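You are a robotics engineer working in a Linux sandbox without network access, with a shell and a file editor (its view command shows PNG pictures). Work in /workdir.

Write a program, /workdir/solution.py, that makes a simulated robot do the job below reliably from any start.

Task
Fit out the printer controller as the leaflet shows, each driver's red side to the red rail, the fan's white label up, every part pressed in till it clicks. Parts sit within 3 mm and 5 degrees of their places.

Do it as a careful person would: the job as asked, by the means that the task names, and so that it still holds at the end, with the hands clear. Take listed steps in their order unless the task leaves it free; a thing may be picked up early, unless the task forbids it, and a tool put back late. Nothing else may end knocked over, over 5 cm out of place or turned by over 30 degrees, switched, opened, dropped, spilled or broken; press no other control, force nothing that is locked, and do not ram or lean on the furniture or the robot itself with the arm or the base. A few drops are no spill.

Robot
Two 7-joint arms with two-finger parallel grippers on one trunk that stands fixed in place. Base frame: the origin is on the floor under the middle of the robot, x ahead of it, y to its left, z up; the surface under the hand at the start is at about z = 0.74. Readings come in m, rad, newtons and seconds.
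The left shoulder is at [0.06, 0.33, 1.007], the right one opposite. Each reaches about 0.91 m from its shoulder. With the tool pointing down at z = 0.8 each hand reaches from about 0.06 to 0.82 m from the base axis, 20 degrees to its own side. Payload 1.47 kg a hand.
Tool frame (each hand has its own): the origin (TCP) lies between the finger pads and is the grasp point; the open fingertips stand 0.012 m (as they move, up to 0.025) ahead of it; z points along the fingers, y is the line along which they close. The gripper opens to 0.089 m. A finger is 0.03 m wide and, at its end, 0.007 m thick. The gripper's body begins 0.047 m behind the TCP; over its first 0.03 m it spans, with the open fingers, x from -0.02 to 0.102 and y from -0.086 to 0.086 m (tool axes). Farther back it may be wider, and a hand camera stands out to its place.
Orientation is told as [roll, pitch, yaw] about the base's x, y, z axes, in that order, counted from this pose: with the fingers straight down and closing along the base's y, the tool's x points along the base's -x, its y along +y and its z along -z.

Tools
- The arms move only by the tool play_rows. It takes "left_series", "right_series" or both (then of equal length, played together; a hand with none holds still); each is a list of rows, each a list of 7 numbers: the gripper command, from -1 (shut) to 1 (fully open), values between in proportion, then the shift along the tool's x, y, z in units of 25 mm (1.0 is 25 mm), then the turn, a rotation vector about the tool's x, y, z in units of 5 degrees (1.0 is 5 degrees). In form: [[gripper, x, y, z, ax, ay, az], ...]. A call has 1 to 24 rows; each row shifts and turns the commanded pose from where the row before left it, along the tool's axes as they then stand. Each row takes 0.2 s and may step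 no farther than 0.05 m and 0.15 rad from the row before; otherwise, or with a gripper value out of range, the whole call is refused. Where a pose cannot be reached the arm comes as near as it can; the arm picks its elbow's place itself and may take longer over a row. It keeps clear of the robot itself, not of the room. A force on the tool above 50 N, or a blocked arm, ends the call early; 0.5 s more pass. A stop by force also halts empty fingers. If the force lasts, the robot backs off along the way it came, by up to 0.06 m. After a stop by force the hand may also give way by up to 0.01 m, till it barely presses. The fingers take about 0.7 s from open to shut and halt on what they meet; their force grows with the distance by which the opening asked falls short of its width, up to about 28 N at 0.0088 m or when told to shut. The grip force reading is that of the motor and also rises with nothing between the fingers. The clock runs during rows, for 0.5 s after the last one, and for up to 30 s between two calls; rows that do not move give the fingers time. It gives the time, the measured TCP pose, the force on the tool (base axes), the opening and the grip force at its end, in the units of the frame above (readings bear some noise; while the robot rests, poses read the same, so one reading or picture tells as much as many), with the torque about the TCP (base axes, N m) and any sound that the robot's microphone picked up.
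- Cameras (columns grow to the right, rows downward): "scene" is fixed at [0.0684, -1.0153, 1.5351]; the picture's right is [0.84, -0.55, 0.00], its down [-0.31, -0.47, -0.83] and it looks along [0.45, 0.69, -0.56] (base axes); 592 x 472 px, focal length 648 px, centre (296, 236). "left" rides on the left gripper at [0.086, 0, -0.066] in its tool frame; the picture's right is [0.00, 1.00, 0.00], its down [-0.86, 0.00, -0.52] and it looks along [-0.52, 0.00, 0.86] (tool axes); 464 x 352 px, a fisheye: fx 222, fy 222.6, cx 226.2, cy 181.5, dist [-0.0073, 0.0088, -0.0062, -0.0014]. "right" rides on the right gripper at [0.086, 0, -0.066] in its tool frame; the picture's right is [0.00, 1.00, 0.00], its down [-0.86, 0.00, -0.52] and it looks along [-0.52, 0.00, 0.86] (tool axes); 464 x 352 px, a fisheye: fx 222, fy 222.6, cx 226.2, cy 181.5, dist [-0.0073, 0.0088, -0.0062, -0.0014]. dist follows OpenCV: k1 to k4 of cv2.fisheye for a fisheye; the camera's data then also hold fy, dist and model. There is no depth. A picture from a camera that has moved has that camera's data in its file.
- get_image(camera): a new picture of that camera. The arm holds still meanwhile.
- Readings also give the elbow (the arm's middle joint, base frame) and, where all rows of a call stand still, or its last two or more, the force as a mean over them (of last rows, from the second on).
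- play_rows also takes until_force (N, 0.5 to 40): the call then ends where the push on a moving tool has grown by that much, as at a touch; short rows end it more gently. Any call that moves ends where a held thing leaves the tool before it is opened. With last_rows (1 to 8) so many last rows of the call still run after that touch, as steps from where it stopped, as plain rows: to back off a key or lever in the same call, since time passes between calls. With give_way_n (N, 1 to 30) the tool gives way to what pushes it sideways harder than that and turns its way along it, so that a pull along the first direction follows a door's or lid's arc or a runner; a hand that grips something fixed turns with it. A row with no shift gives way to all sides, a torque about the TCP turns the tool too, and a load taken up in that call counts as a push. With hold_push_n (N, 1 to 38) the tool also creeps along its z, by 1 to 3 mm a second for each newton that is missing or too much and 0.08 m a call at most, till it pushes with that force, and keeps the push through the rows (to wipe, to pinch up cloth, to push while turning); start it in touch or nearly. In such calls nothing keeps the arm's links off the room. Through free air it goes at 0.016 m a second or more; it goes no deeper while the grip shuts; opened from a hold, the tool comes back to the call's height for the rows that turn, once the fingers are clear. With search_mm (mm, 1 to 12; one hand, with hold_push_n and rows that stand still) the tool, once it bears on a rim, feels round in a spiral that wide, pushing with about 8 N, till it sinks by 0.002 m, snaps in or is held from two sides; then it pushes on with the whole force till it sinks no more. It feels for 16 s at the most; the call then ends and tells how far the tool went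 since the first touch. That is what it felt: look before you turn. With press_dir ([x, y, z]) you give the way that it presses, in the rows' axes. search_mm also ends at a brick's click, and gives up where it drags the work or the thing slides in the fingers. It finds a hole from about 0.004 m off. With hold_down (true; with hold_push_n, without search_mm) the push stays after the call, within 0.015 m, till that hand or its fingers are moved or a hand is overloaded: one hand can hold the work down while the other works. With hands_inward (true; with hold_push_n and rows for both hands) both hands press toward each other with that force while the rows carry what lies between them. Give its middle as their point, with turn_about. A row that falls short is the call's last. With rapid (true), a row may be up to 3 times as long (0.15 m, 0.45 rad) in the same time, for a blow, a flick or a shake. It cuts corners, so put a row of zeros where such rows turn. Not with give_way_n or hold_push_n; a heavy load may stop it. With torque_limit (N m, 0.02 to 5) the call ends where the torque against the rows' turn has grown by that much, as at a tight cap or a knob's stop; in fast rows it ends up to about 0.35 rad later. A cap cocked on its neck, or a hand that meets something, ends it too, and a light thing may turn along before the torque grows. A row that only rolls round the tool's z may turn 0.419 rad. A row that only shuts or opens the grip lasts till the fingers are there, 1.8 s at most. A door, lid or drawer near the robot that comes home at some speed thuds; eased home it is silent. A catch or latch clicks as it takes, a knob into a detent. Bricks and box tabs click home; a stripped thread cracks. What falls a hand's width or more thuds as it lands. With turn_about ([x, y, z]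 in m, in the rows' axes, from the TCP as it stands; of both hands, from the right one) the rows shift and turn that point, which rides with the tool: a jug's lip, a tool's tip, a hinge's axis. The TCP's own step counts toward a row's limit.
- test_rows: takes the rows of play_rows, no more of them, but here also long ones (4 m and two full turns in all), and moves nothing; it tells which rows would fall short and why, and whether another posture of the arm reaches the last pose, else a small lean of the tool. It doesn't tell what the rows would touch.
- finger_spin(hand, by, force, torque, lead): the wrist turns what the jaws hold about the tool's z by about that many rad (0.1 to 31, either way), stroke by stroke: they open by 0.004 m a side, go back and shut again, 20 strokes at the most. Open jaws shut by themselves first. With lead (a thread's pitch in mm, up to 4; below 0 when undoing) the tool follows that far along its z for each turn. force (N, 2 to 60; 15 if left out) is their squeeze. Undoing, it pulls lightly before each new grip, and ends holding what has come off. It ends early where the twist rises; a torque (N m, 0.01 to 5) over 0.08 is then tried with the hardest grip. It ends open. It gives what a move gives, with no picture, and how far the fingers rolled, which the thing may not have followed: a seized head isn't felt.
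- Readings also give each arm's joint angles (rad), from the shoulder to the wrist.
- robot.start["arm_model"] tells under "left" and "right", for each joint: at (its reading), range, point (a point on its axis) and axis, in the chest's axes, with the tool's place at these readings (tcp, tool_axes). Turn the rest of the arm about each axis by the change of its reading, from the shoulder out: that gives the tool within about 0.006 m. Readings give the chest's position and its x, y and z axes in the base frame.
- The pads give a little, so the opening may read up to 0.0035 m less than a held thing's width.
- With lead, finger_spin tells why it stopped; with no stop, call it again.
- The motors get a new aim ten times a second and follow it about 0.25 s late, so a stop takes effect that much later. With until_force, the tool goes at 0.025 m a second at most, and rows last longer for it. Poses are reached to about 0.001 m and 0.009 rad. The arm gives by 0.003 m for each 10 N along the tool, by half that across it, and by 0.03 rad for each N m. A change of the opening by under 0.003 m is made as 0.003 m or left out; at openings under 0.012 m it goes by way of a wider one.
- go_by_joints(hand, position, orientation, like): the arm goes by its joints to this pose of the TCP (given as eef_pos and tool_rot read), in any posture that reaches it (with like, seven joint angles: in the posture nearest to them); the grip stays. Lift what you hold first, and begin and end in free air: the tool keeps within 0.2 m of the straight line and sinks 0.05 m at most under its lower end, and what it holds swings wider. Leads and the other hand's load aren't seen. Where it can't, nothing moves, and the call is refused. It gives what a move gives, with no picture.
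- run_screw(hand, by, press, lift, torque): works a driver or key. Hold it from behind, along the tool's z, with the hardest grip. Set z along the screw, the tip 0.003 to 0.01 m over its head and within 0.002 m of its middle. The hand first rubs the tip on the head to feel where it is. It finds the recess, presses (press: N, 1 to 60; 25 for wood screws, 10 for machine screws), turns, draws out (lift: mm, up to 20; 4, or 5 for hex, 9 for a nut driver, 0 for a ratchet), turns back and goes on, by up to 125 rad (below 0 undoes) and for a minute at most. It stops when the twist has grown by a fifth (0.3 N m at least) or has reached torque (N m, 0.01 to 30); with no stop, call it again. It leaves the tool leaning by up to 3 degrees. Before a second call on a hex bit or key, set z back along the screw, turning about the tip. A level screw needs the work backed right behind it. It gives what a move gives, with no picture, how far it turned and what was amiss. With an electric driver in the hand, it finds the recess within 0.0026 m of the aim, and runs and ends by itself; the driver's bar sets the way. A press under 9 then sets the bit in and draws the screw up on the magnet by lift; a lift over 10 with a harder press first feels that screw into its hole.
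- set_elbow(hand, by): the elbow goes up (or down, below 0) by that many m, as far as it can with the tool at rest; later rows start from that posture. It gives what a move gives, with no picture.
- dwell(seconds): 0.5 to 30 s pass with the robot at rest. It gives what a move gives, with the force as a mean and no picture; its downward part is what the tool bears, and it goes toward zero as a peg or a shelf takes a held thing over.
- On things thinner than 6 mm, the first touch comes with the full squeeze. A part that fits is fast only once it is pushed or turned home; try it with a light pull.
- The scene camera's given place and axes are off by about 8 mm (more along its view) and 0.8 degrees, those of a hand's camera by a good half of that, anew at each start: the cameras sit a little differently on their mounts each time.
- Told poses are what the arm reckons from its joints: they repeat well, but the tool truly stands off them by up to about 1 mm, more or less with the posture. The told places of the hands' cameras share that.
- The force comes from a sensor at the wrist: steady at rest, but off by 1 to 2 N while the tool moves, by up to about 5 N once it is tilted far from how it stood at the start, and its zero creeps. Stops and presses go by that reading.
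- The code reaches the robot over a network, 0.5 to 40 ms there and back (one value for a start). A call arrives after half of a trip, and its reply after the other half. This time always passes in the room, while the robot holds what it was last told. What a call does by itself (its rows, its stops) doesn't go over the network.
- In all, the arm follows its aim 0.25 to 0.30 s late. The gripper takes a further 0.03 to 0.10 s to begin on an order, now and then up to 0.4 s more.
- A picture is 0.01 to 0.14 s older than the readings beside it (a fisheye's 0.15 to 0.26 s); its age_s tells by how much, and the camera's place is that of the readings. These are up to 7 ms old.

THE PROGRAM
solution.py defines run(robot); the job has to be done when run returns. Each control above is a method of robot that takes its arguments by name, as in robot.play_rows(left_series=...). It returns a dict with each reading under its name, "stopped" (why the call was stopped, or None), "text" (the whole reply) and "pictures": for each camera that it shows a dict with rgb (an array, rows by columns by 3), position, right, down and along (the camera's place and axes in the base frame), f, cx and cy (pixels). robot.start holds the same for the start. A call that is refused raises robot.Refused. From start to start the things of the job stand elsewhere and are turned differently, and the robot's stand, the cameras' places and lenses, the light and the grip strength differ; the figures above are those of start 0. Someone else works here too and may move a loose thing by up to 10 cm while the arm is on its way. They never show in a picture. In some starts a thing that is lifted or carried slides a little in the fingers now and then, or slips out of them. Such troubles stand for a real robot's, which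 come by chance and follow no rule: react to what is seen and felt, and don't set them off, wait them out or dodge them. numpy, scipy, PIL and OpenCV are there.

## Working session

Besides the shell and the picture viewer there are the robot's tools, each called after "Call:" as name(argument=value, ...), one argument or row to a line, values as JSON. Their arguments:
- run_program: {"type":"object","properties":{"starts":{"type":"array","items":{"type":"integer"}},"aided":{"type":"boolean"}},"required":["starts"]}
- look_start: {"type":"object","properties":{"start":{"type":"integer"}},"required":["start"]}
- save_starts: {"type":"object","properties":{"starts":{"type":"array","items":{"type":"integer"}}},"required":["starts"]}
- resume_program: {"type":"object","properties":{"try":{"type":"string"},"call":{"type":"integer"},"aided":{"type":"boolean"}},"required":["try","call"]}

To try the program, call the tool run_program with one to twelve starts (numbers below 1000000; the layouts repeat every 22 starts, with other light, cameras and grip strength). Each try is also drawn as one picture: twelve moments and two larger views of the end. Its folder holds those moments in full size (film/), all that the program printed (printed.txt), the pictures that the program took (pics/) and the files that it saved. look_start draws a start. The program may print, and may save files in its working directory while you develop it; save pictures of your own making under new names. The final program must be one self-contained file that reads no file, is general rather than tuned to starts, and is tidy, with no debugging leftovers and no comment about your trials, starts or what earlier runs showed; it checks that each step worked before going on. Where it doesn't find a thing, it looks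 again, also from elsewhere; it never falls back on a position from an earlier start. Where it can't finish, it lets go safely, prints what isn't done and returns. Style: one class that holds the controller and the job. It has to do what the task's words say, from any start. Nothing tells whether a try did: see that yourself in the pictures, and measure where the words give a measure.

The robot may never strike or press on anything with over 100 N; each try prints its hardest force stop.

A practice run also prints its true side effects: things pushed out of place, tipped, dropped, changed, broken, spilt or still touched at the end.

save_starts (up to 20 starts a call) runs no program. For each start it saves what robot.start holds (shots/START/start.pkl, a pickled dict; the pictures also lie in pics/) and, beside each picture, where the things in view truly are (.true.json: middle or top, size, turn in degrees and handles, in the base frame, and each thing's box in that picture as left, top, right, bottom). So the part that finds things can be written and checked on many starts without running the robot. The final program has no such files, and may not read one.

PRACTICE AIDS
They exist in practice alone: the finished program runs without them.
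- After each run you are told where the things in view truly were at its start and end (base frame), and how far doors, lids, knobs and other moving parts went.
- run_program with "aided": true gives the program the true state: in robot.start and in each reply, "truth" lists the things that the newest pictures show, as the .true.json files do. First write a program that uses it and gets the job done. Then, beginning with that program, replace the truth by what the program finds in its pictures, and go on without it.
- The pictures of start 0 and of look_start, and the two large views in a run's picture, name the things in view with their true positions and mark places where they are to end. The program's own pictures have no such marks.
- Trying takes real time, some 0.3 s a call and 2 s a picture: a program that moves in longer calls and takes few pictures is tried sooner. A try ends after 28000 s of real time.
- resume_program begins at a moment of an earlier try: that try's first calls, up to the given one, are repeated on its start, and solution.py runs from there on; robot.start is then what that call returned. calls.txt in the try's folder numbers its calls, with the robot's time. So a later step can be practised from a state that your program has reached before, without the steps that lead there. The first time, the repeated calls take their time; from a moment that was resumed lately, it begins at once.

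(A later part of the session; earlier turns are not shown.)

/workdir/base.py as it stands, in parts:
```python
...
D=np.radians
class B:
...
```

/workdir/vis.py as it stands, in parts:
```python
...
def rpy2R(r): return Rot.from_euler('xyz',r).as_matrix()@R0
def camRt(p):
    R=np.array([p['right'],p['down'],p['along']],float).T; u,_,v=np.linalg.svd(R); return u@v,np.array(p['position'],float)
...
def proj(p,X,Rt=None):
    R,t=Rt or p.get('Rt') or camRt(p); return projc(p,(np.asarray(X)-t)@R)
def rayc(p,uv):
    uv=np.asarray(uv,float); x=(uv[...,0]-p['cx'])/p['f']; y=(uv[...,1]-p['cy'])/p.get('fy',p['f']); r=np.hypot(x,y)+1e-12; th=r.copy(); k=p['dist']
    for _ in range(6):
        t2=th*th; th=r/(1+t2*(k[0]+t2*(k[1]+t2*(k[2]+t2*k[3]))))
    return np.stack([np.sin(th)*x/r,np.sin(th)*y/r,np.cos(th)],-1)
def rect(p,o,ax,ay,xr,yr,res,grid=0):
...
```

View /workdir/tmp/a.png

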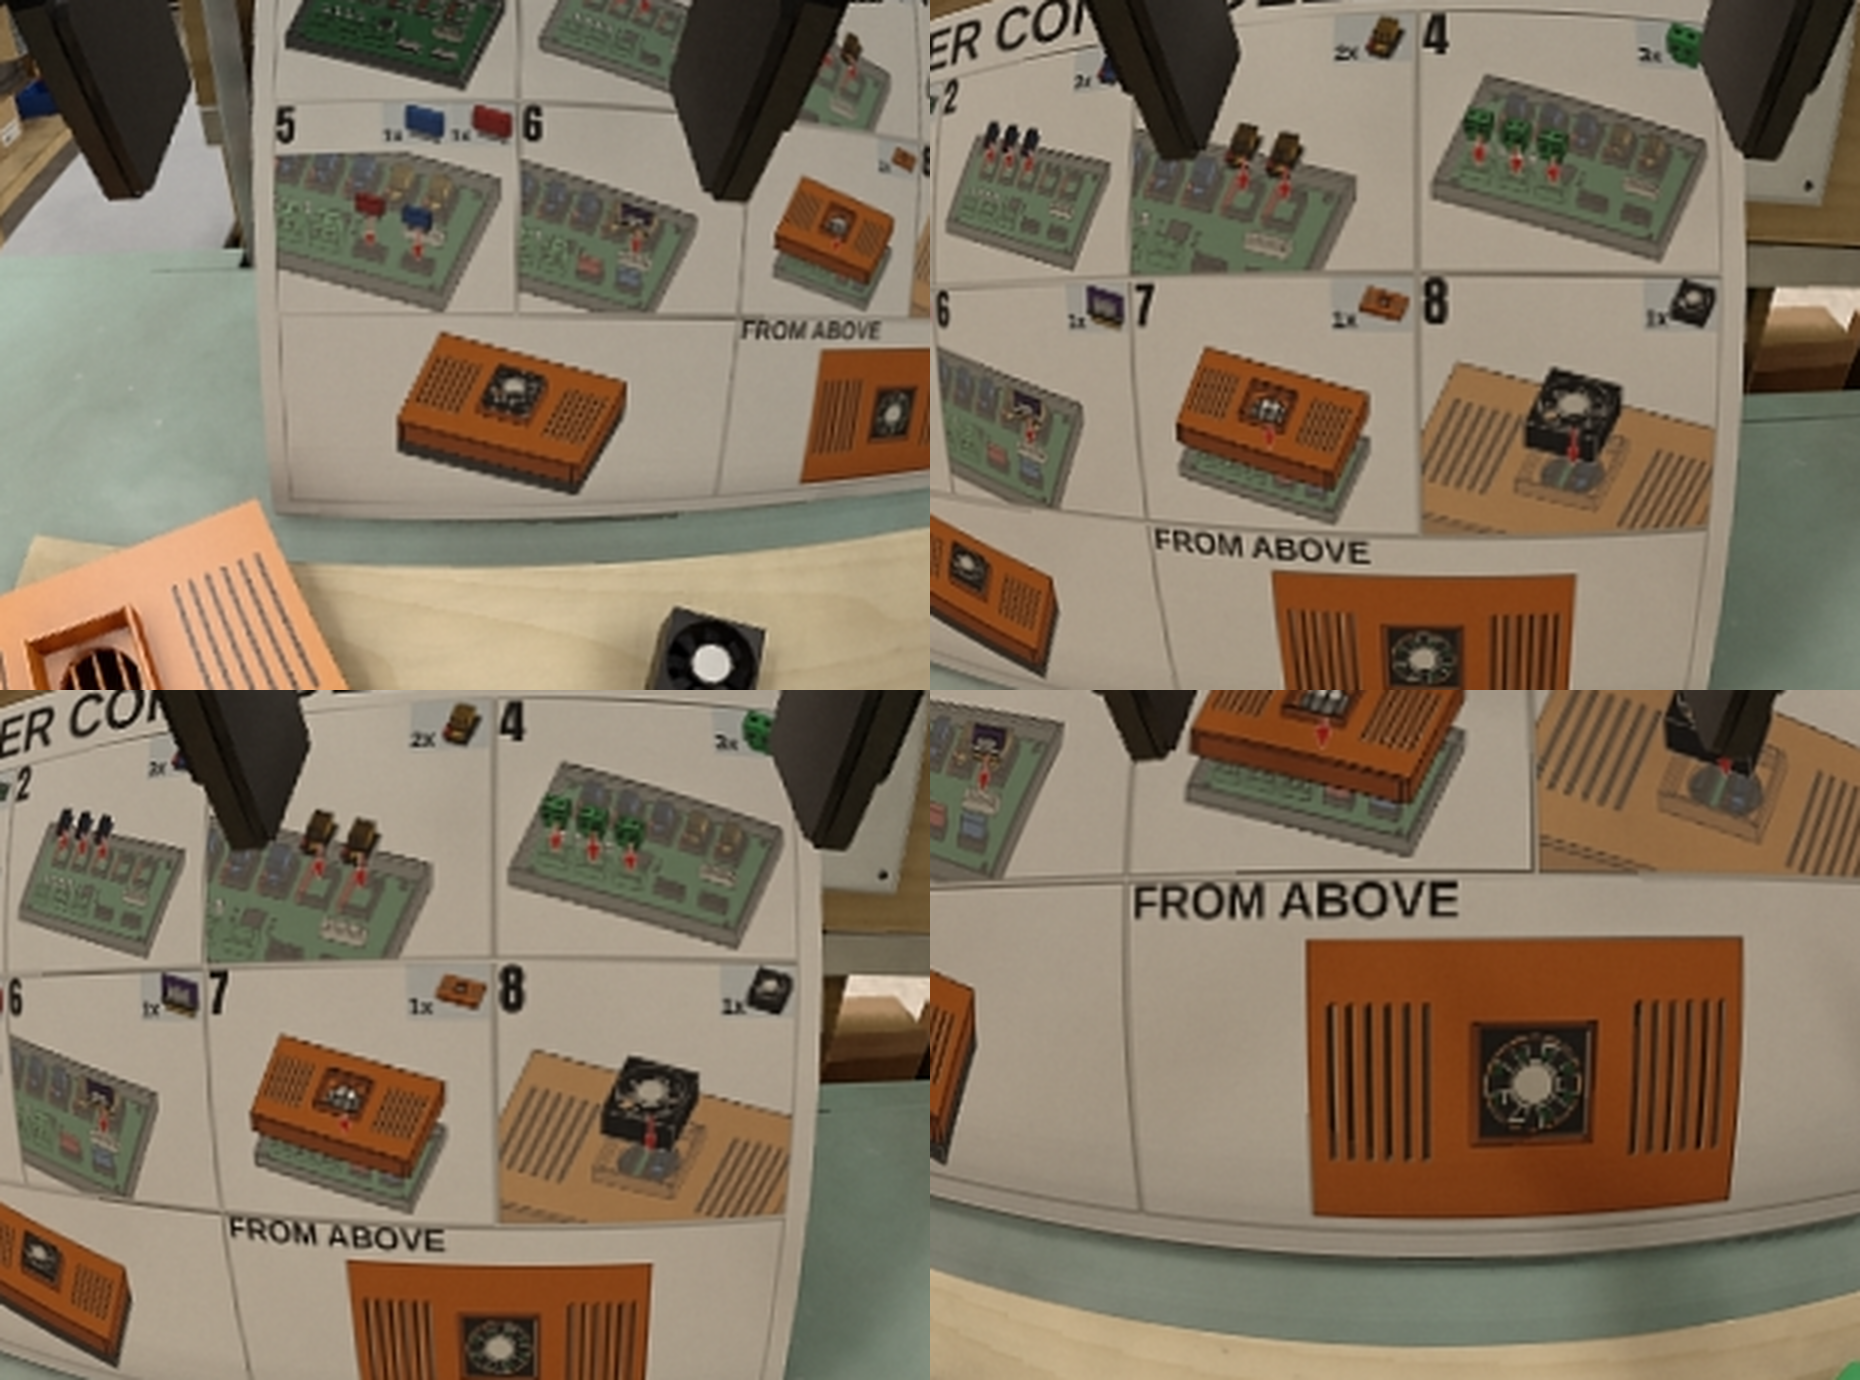

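View /workdir/tmp/b.png

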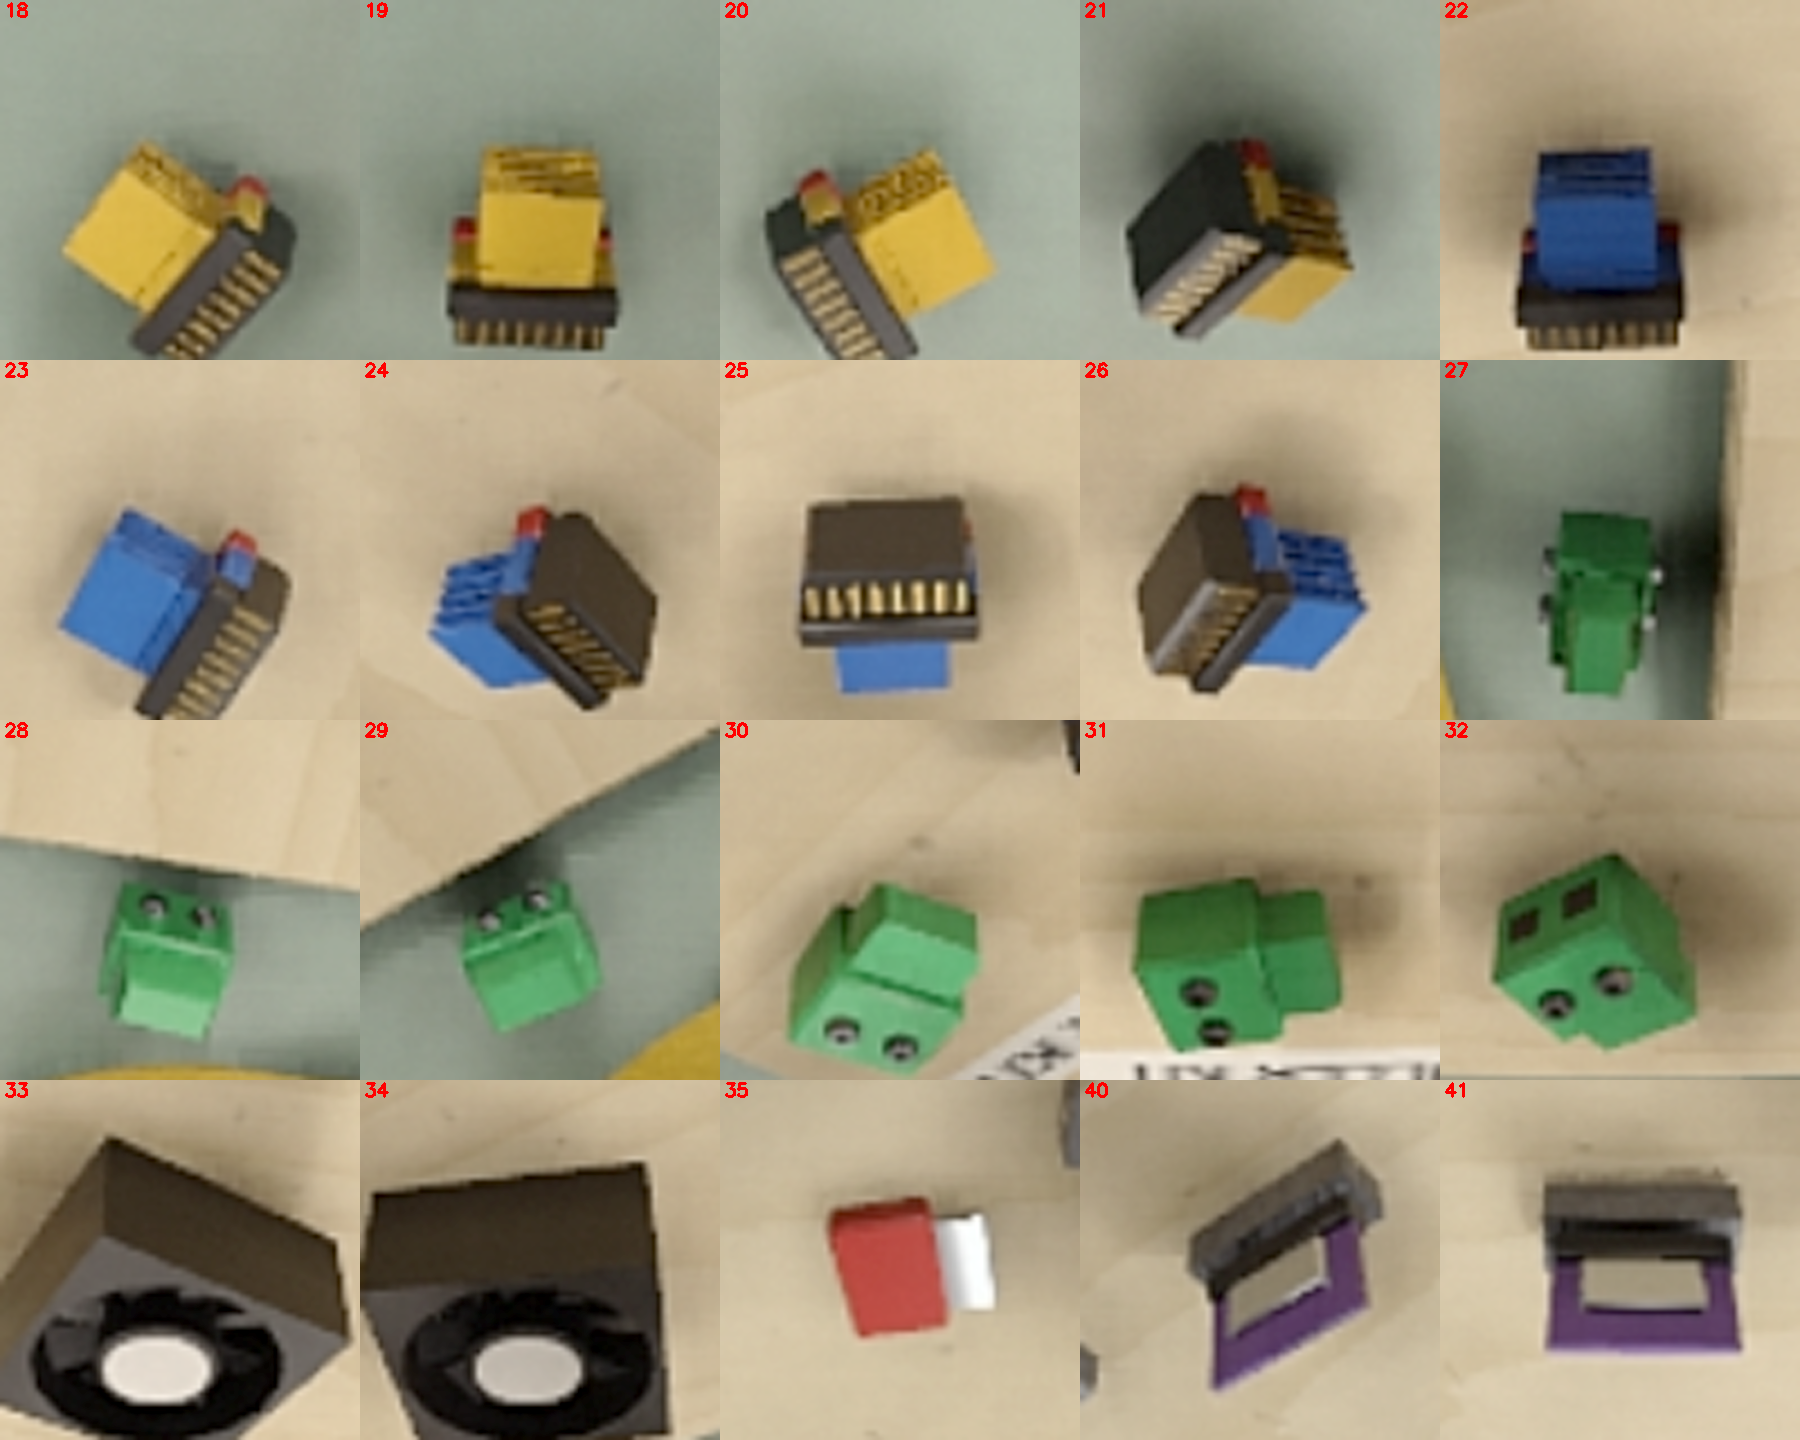

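```bash
cd /workdir; cat > ba.py <<'E'
from vis import *
from scipy.optimize import least_squares
from scipy.sparse import lil_matrix
L=pickle.load(open('runs/005_start0/log.pkl','rb'))
def toolRt(p): return rpy2R(p['read'][p['cam']+'_tool_rot']),np.array(p['read'][p['cam']+'_eef_pos'])
for h in('right','left'):
    M=[]
    for p in L:
        if p['cam']==h:
            R,t=toolRt(p); Rc,tc=camRt(p); M.append([*(R.T@(tc-t)*1e3),*np.degrees(Rot.from_matrix(R.T@Rc).as_rotvec())])
    print(h,np.mean(M,0).round(3),np.std(M,0).round(3))
V=L[4:18]
# case frame guess: ortho-rectify on PCB plane, then match patches
yaw=D(-21); Rk=Rot.from_euler('z',yaw).as_matrix()@Rot.from_euler('y',D(-5.7)).as_matrix()
o=np.array([0.506,-0.087,0.759])-Rk[:,2]*0.004
ims=[rect(p,o,Rk[:,0],Rk[:,1],(-.095,.095),(-.065,.065),.0004) for p in V]
ims+= [ims[0]*0]*2
cv2.imwrite('tmp/a.png',np.vstack([np.hstack(ims[i:i+4]) for i in range(0,16,4)]))
E
python3 ba.py
```

```text
right [ 8.6835e+01 -8.7000e-02 -6.5990e+01 -2.4376e+01 -2.4458e+01  8.7633e+01] [1.067 0.999 0.337 0.102 0.09  0.056]
left [ 86.103  -0.36  -66.689 -24.319 -24.507  87.624] [0.228 0.272 0.212 0.055 0.043 0.023]
```

View /workdir/tmp/a.png

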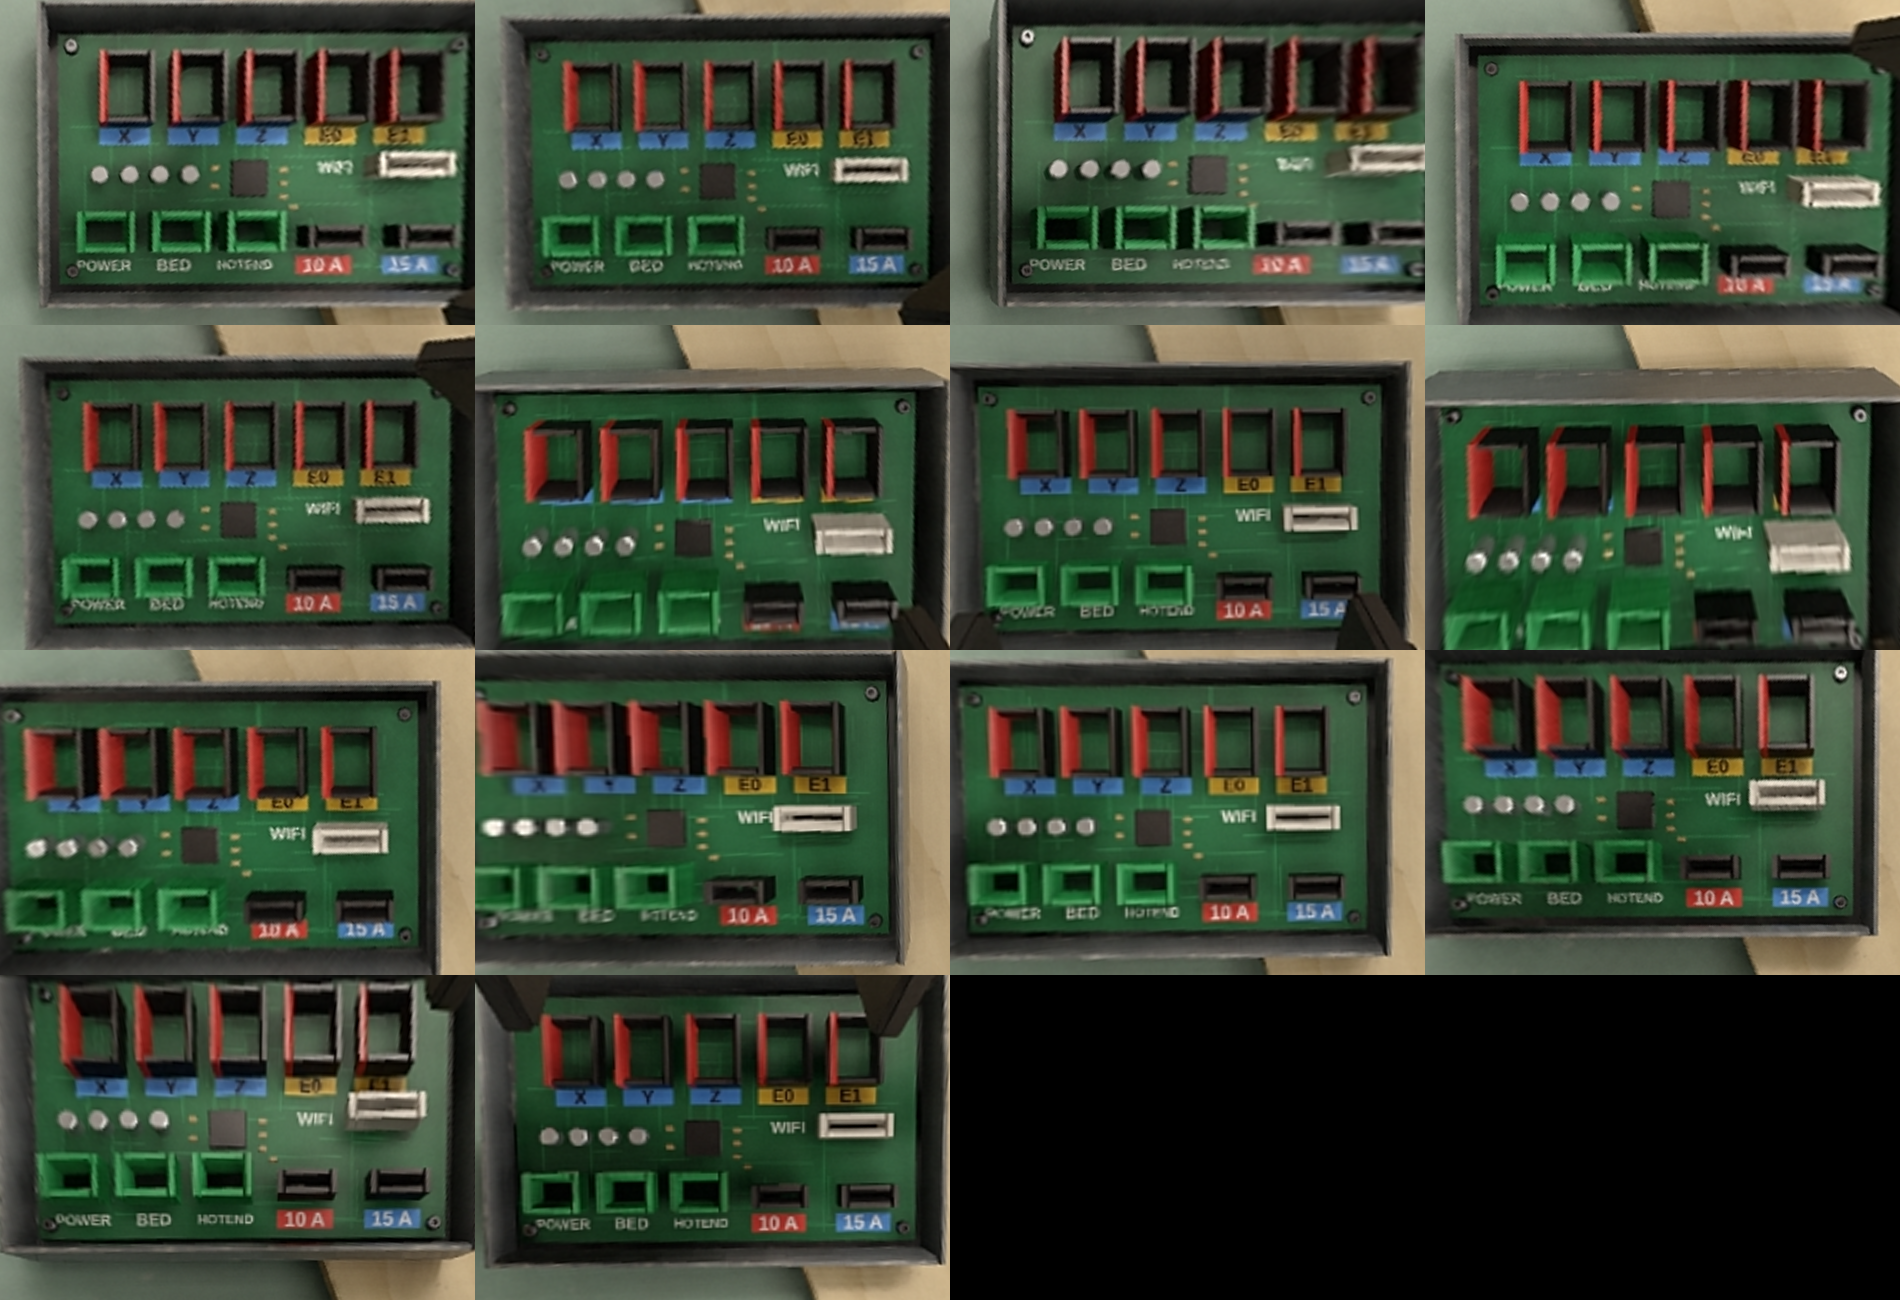

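```bash
cd /workdir; python3 - <<'E'
from vis import *
L=pickle.load(open('runs/005_start0/log.pkl','rb'))
def toolRt(p): return rpy2R(p['read'][p['cam']+'_tool_rot']),np.array(p['read'][p['cam']+'_eef_pos'])
np.set_printoptions(suppress=True,linewidth=150)
for h in('right','left'):
    A=[];y=[]
    for i,p in enumerate(L):
        if p['cam']==h:
            R,t=toolRt(p); Rc,tc=camRt(p); d=(tc-t)*1e3
            A.append(np.hstack([R,np.eye(3)])); y.append(d)
            if i%2==0: print(i,(R.T@d).round(2),np.degrees(Rot.from_matrix(R.T@Rc).as_rotvec()).round(2),np.degrees(p['read'][h+'_tool_rot']).round(0),p['read'][h+'_eef_pos'])
    A=np.vstack(A);y=np.hstack(y); x=np.linalg.lstsq(A,y,rcond=None)[0]; print(h,x.round(2),(A@x-y).reshape(-1,3).std(0))
E
```

```text
4 [ 87.64   0.94 -65.65] [-24.31 -24.44  87.67] [ 0. -0.  0.] [0.5094, -0.0866, 0.8285]
6 [ 87.8    0.96 -66.19] [-24.32 -24.54  87.61] [ -0. -15.  -0.] [0.4903, -0.087, 0.8252]
8 [ 87.74  -0.29 -64.98] [-24.46 -24.51  87.65] [  0.  25. -45.] [0.5286, -0.1089, 0.8291]
10 [ 86.4   -1.59 -65.91] [-24.49 -24.45  87.69] [  -0.   28. -110.] [0.4935, -0.1209, 0.8166]
12 [ 85.32  -1.39 -66.15] [-24.56 -24.42  87.66] [   0.   10. -160.] [0.492, -0.0928, 0.8256]
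14 [ 84.92   0.04 -66.45] [-24.42 -24.32  87.62] [ -0.  25. 160.] [0.477, -0.0758, 0.8289]
16 [ 86.23   1.62 -65.77] [-24.33 -24.35  87.66] [ 0.  0. 70.] [0.5094, -0.0796, 0.8181]
18 [ 84.94  -0.24 -66.11] [-24.51 -24.38  87.74] [ -0.   0. 160.] [0.4416, -0.2343, 0.7882]
20 [ 87.37  -1.29 -65.88] [-24.4  -24.54  87.58] [  0.  -0. -80.] [0.4662, -0.2617, 0.7882]
22 [ 87.81   0.18 -66.31] [-24.28 -24.49  87.52] [  0. -15. -20.] [0.6232, -0.2272, 0.805]
24 [ 85.9   -1.29 -65.79] [-24.46 -24.46  87.7 ] [  -0.  -15. -140.] [0.6072, -0.2298, 0.8047]
26 [ 85.97   1.54 -65.72] [-24.29 -24.35  87.72] [ -0. -15. 100.] [0.6128, -0.2136, 0.8051]
28 [ 87.07  -1.41 -65.76] [-24.41 -24.53  87.56] [  0.   0. -80.] [0.6544, -0.4445, 0.8135]
30 [ 87.85  -0.47 -66.53] [-24.4  -24.51  87.58] [ -0. -15. -50.] [0.7567, -0.3906, 0.8025]
32 [ 88.12   0.53 -66.28] [-24.29 -24.47  87.62] [ -0. -15.   0.] [0.7739, -0.2565, 0.8019]
34 [ 87.94  -0.34 -66.24] [-24.3  -24.46  87.53] [ -0. -15. -30.] [0.7339, -0.057, 0.8241]
48 [ 87.75   0.73 -66.16] [-24.26 -24.54  87.57] [  0. -24.   0.] [0.8448, -0.2066, 0.988]
right [ 86.41   0.01 -66.16  -1.36   0.69  -0.3 ] [0.14563723 0.16895394 0.13588947]
36 [ 85.85  -0.31 -66.87] [-24.41 -24.54  87.61] [  0. -10. -65.] [0.5821, 0.0024, 0.8021]
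38 [ 85.85   0.04 -66.77] [-24.36 -24.54  87.65] [  0. -10. -65.] [0.5814, 0.0029, 0.802]
40 [ 86.07  -0.58 -66.09] [-24.35 -24.48  87.61] [  0. -10. -40.] [0.5565, 0.1426, 0.8222]
42 [ 86.43  -0.57 -66.86] [-24.3  -24.41  87.66] [ -0. -10.   0.] [0.7119, 0.1624, 0.8604]
44 [ 86.44  -0.49 -66.79] [-24.27 -24.49  87.63] [  0. -25.   0.] [0.6443, 0.1624, 0.8412]
46 [ 86.24  -0.4  -66.76] [-24.25 -24.51  87.59] [  0. -17.  -0.] [0.7646, 0.0428, 0.9727]
left [ 86.47   0.03 -66.72   0.16  -0.6    0.04] [0.14378978 0.1001566  0.21554803]
```

```bash
cd /workdir
cat > ba.py <<'E'
from vis import *
from scipy.optimize import least_squares
np.set_printoptions(suppress=True,linewidth=150)
L=pickle.load(open('runs/005_start0/log.pkl','rb'))
def toolRt(p): return rpy2R(p['read'][p['cam']+'_tool_rot']),np.array(p['read'][p['cam']+'_eef_pos'])
MR=Rot.from_rotvec(D([-24.37,-24.47,87.63])).as_matrix(); MT=np.array([.0864,0,-.0662])
def cam(p,m,e=None):
    R,t=toolRt(p)
    if e is not None: R=Rot.from_rotvec(e[3:]).as_matrix()@R; t=t+e[:3]
    return R@Rot.from_rotvec(m[3:6]).as_matrix()@MR,t+R@(MT+m[:3])
V=L[4:18]
Rk=Rot.from_euler('z',D(-21)).as_matrix()@Rot.from_euler('y',D(-5.7)).as_matrix()
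o=np.array([0.506,-0.087,0.759])-Rk[:,2]*0.004
m=np.zeros(6); res=.0004; xr=(-.1,.1); yr=(-.07,.07)
for it in range(3):
    for p in V: p['Rt']=cam(p,m)
    ims=[rect(p,o,Rk[:,0],Rk[:,1],xr,yr,res) for p in V]
    ref=6
    if it==0:
        # planar features in the reference tile (px in the earlier 475x325 tile -> mm)
        F=np.array([(87,160),(157,160),(228,160),(297,160),(366,160),(218,202),(303,190),(293,285),(372,284),(212,286),(142,286),(78,286),(255,215),(183,200),(40,73),(420,72)])*res*[1,-1]+[-.095,.065]
        uv0=proj(V[ref],o+F[:,:1]*Rk[:,0]+F[:,1:]*Rk[:,1]); 
    R,t=V[ref]['Rt']; d=rayc(V[ref],uv0)@R.T; X0=t+d*(((o-t)@Rk[:,2])/(d@Rk[:,2]))[:,None]; F=(X0-o)@Rk[:,:2]
    obs=[]
    for k,p in enumerate(V):
        if it==0:
            a=ims[ref][60:300,70:430]; s=cv2.matchTemplate(cv2.copyMakeBorder(cv2.GaussianBlur(ims[k],(0,0),2),30,30,30,30,cv2.BORDER_REPLICATE),cv2.GaussianBlur(a,(0,0),2),cv2.TM_CCOEFF_NORMED); g=np.array(cv2.minMaxLoc(s)[3])-[100,90]; W=12
        else: g=np.zeros(2,int); W=6
        for j,f in enumerate(F):
            u=(f[0]-xr[0])/res; v=(yr[1]-f[1])/res; hw,hh=(24,8) if j<12 and j!=5 else (18,18) if j==5 else (9,14) if j<14 else (7,7)
            T=cv2.getRectSubPix(ims[ref],(2*hw+1,2*hh+1),(u,v)); S=cv2.getRectSubPix(ims[k],(2*hw+1+2*W,2*hh+1+2*W),(u+g[0],v+g[1]))
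            s=cv2.matchTemplate(S,T,cv2.TM_CCOEFF_NORMED); _,mx,_,(a,b)=cv2.minMaxLoc(s)
            if mx<.8 or min(a,b)<1 or max(a,b)>2*W-1: continue
            da=.5*(s[b,a-1]-s[b,a+1])/(s[b,a-1]+s[b,a+1]-2*mx); db=.5*(s[b-1,a]-s[b+1,a])/(s[b-1,a]+s[b+1,a]-2*mx)
            q=f+np.array([a+da-W+g[0],-(b+db-W+g[1])])*res
            obs.append((k,j,*proj(p,o+Rk[:,:2]@q)))
    obs=np.array(obs); K=obs[:,0].astype(int); J=obs[:,1].astype(int); n=len(F)
    def fun(x,free):
        m=x[:6]; X=X0+x[6:6+3*n].reshape(n,3); E=x[6+3*n:].reshape(-1,6) if free else None; r=[]
        for k,p in enumerate(V):
            s=K==k; r.append((proj(p,X[J[s]],cam(p,m,E[k] if free else None))-obs[s,2:]).ravel())
        r.append((X-X0).ravel()/.05)
        if free: r.append((E/[.0005,.0005,.0005,.002,.002,.002]).ravel()*.25)
        return np.hstack(r)
    for free in (0,1):
        s=least_squares(fun,np.r_[m,np.zeros(3*n+free*6*len(V))],args=(free,),loss='soft_l1',f_scale=.5,x_scale=.001,max_nfev=25)
        r=s.fun[:2*len(obs)]; print(it,free,len(obs),'rms',r.std().round(3),'med',np.median(abs(r)).round(3),(s.x[:3]*1e3).round(2),np.degrees(s.x[3:6]).round(2))
    m=s.x[:6]; X=X0+s.x[6:6+3*n].reshape(n,3); E=s.x[6+3*n:].reshape(-1,6)
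    P=X[[0,1,2,3,4,6,7,8,9,10,11]]; c=P.mean(0); nn=np.linalg.svd(P-c)[2][2]; nn*=np.sign(nn[2]); ax=X[4]-X[0]; ax-=nn*(ax@nn); ax/=np.linalg.norm(ax)
    Rk=np.c_[ax,np.cross(nn,ax),nn]; o=o-nn*((o-c)@nn)
print(np.c_[E[:,:3]*1e3,np.degrees(E[:,3:])].round(2)); print(((X-o)@Rk*1e3).round(1)); print(o,Rk)
pickle.dump(dict(m=m,E=E,o=o,Rk=Rk,Rt=[cam(p,m,E[k]) for k,p in enumerate(V)]),open('tmp/ba0.pkl','wb'))
E
time python3 ba.py
```

```text
0 0 99 rms 0.743 med 0.134 [ 6.44 -0.03  6.15] [-0.14 -0.54 -1.21]
0 1 99 rms 0.68 med 0.052 [5.82 1.58 4.74] [-0.52 -0.08  0.39]
1 0 137 rms 0.211 med 0.137 [4.8  0.37 7.39] [-0.26 -0.3  -0.77]
1 1 137 rms 0.109 med 0.054 [5.09 1.31 5.54] [-0.36 -0.03  0.01]
2 0 137 rms 0.21 med 0.13 [4.76 0.35 7.5 ] [-0.29 -0.31 -0.74]
2 1 137 rms 0.107 med 0.053 [5.06 1.28 5.59] [-0.39 -0.04  0.02]
[[ 0.14  0.08  0.16  0.01 -0.01 -0.05]
 [ 0.23  0.2   0.13  0.01 -0.01  0.03]
 [ 0.03 -0.14  0.14 -0.01 -0.02 -0.02]
 [ 0.02  0.02  0.07  0.    0.01 -0.06]
 [ 0.2   0.04  0.08  0.   -0.01 -0.02]
 [-0.23  0.1   0.04  0.    0.01 -0.01]
 [-0.02 -0.01  0.15  0.02  0.   -0.05]
 [-0.09  0.13 -0.06  0.01  0.   -0.  ]
 [-0.14  0.23  0.03  0.    0.   -0.  ]
 [-0.09 -0.04 -0.18 -0.    0.02  0.09]
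 [-0.   -0.23 -0.36 -0.02 -0.    0.07]
 [ 0.16 -0.18 -0.24 -0.01 -0.    0.03]
 [-0.06 -0.08 -0.05  0.01  0.   -0.02]
 [-0.14 -0.13  0.05 -0.02  0.01 -0.01]]
[[-55.    8.5   0.3]
 [-28.3   8.6   0.1]
 [ -1.2   8.9  -0. ]
 [ 25.3   8.6  -0.1]
 [ 51.8   8.5  -0.2]
 [ -5.2  -7.7   0.7]
 [ 27.7  -3.   -0.1]
 [ 24.  -39.9   0.4]
 [ 54.7 -39.7   0.2]
 [ -7.6 -40.7  -0.3]
 [-34.7 -40.5   0.3]
 [-59.9 -40.9  -0.5]
 [  9.3 -12.5   0.8]
 [-18.3  -6.7   0.7]
 [-72.   41.5   0.3]
 [ 71.1  42.    2.1]]
[ 0.50589597 -0.08719036  0.75867656] [[ 0.92645886  0.35932214 -0.11207847]
 [-0.36241218  0.93198507 -0.00782588]
 [ 0.10164345  0.04786895  0.99366854]]
real	0m5.444s
user	0m9.595s
sys	0m0.164s
```

```bash
cd /workdir; python3 - <<'E'
from vis import *
L=pickle.load(open('runs/005_start0/log.pkl','rb')); B=pickle.load(open('tmp/ba0.pkl','rb'))
V=L[4:18]; o=B['o']; Rk=B['Rk']
for p,Rt in zip(V,B['Rt']): p['Rt']=Rt
xr=(-.09,.09);yr=(-.06,.06);res=.0002
def stack(z):
    S=np.array([rect(p,o+Rk[:,2]*z,Rk[:,0],Rk[:,1],xr,yr,res) for p in V]).astype(np.float32)
    return np.median(S,0)
out=[]
for z in (0,.004,.007,.010):
    im=stack(z); im=(255*(im/255)**.7).astype(np.uint8)
    for x in range(-80,90,10): u=int((x/1e3-xr[0])/res); cv2.line(im,(u,0),(u,8),(0,0,255)); cv2.putText(im,str(x),(u-8,20),0,.35,(0,0,255))
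    for y in range(-50,60,10): v=int((yr[1]-y/1e3)/res); cv2.line(im,(0,v),(8,v),(0,0,255)); cv2.putText(im,str(y),(9,v+4),0,.35,(0,0,255))
    out.append(im)
cv2.imwrite('tmp/a.png',np.vstack([np.hstack(out[:2]),np.hstack(out[2:])]))
E
```

```text
(no output)
```

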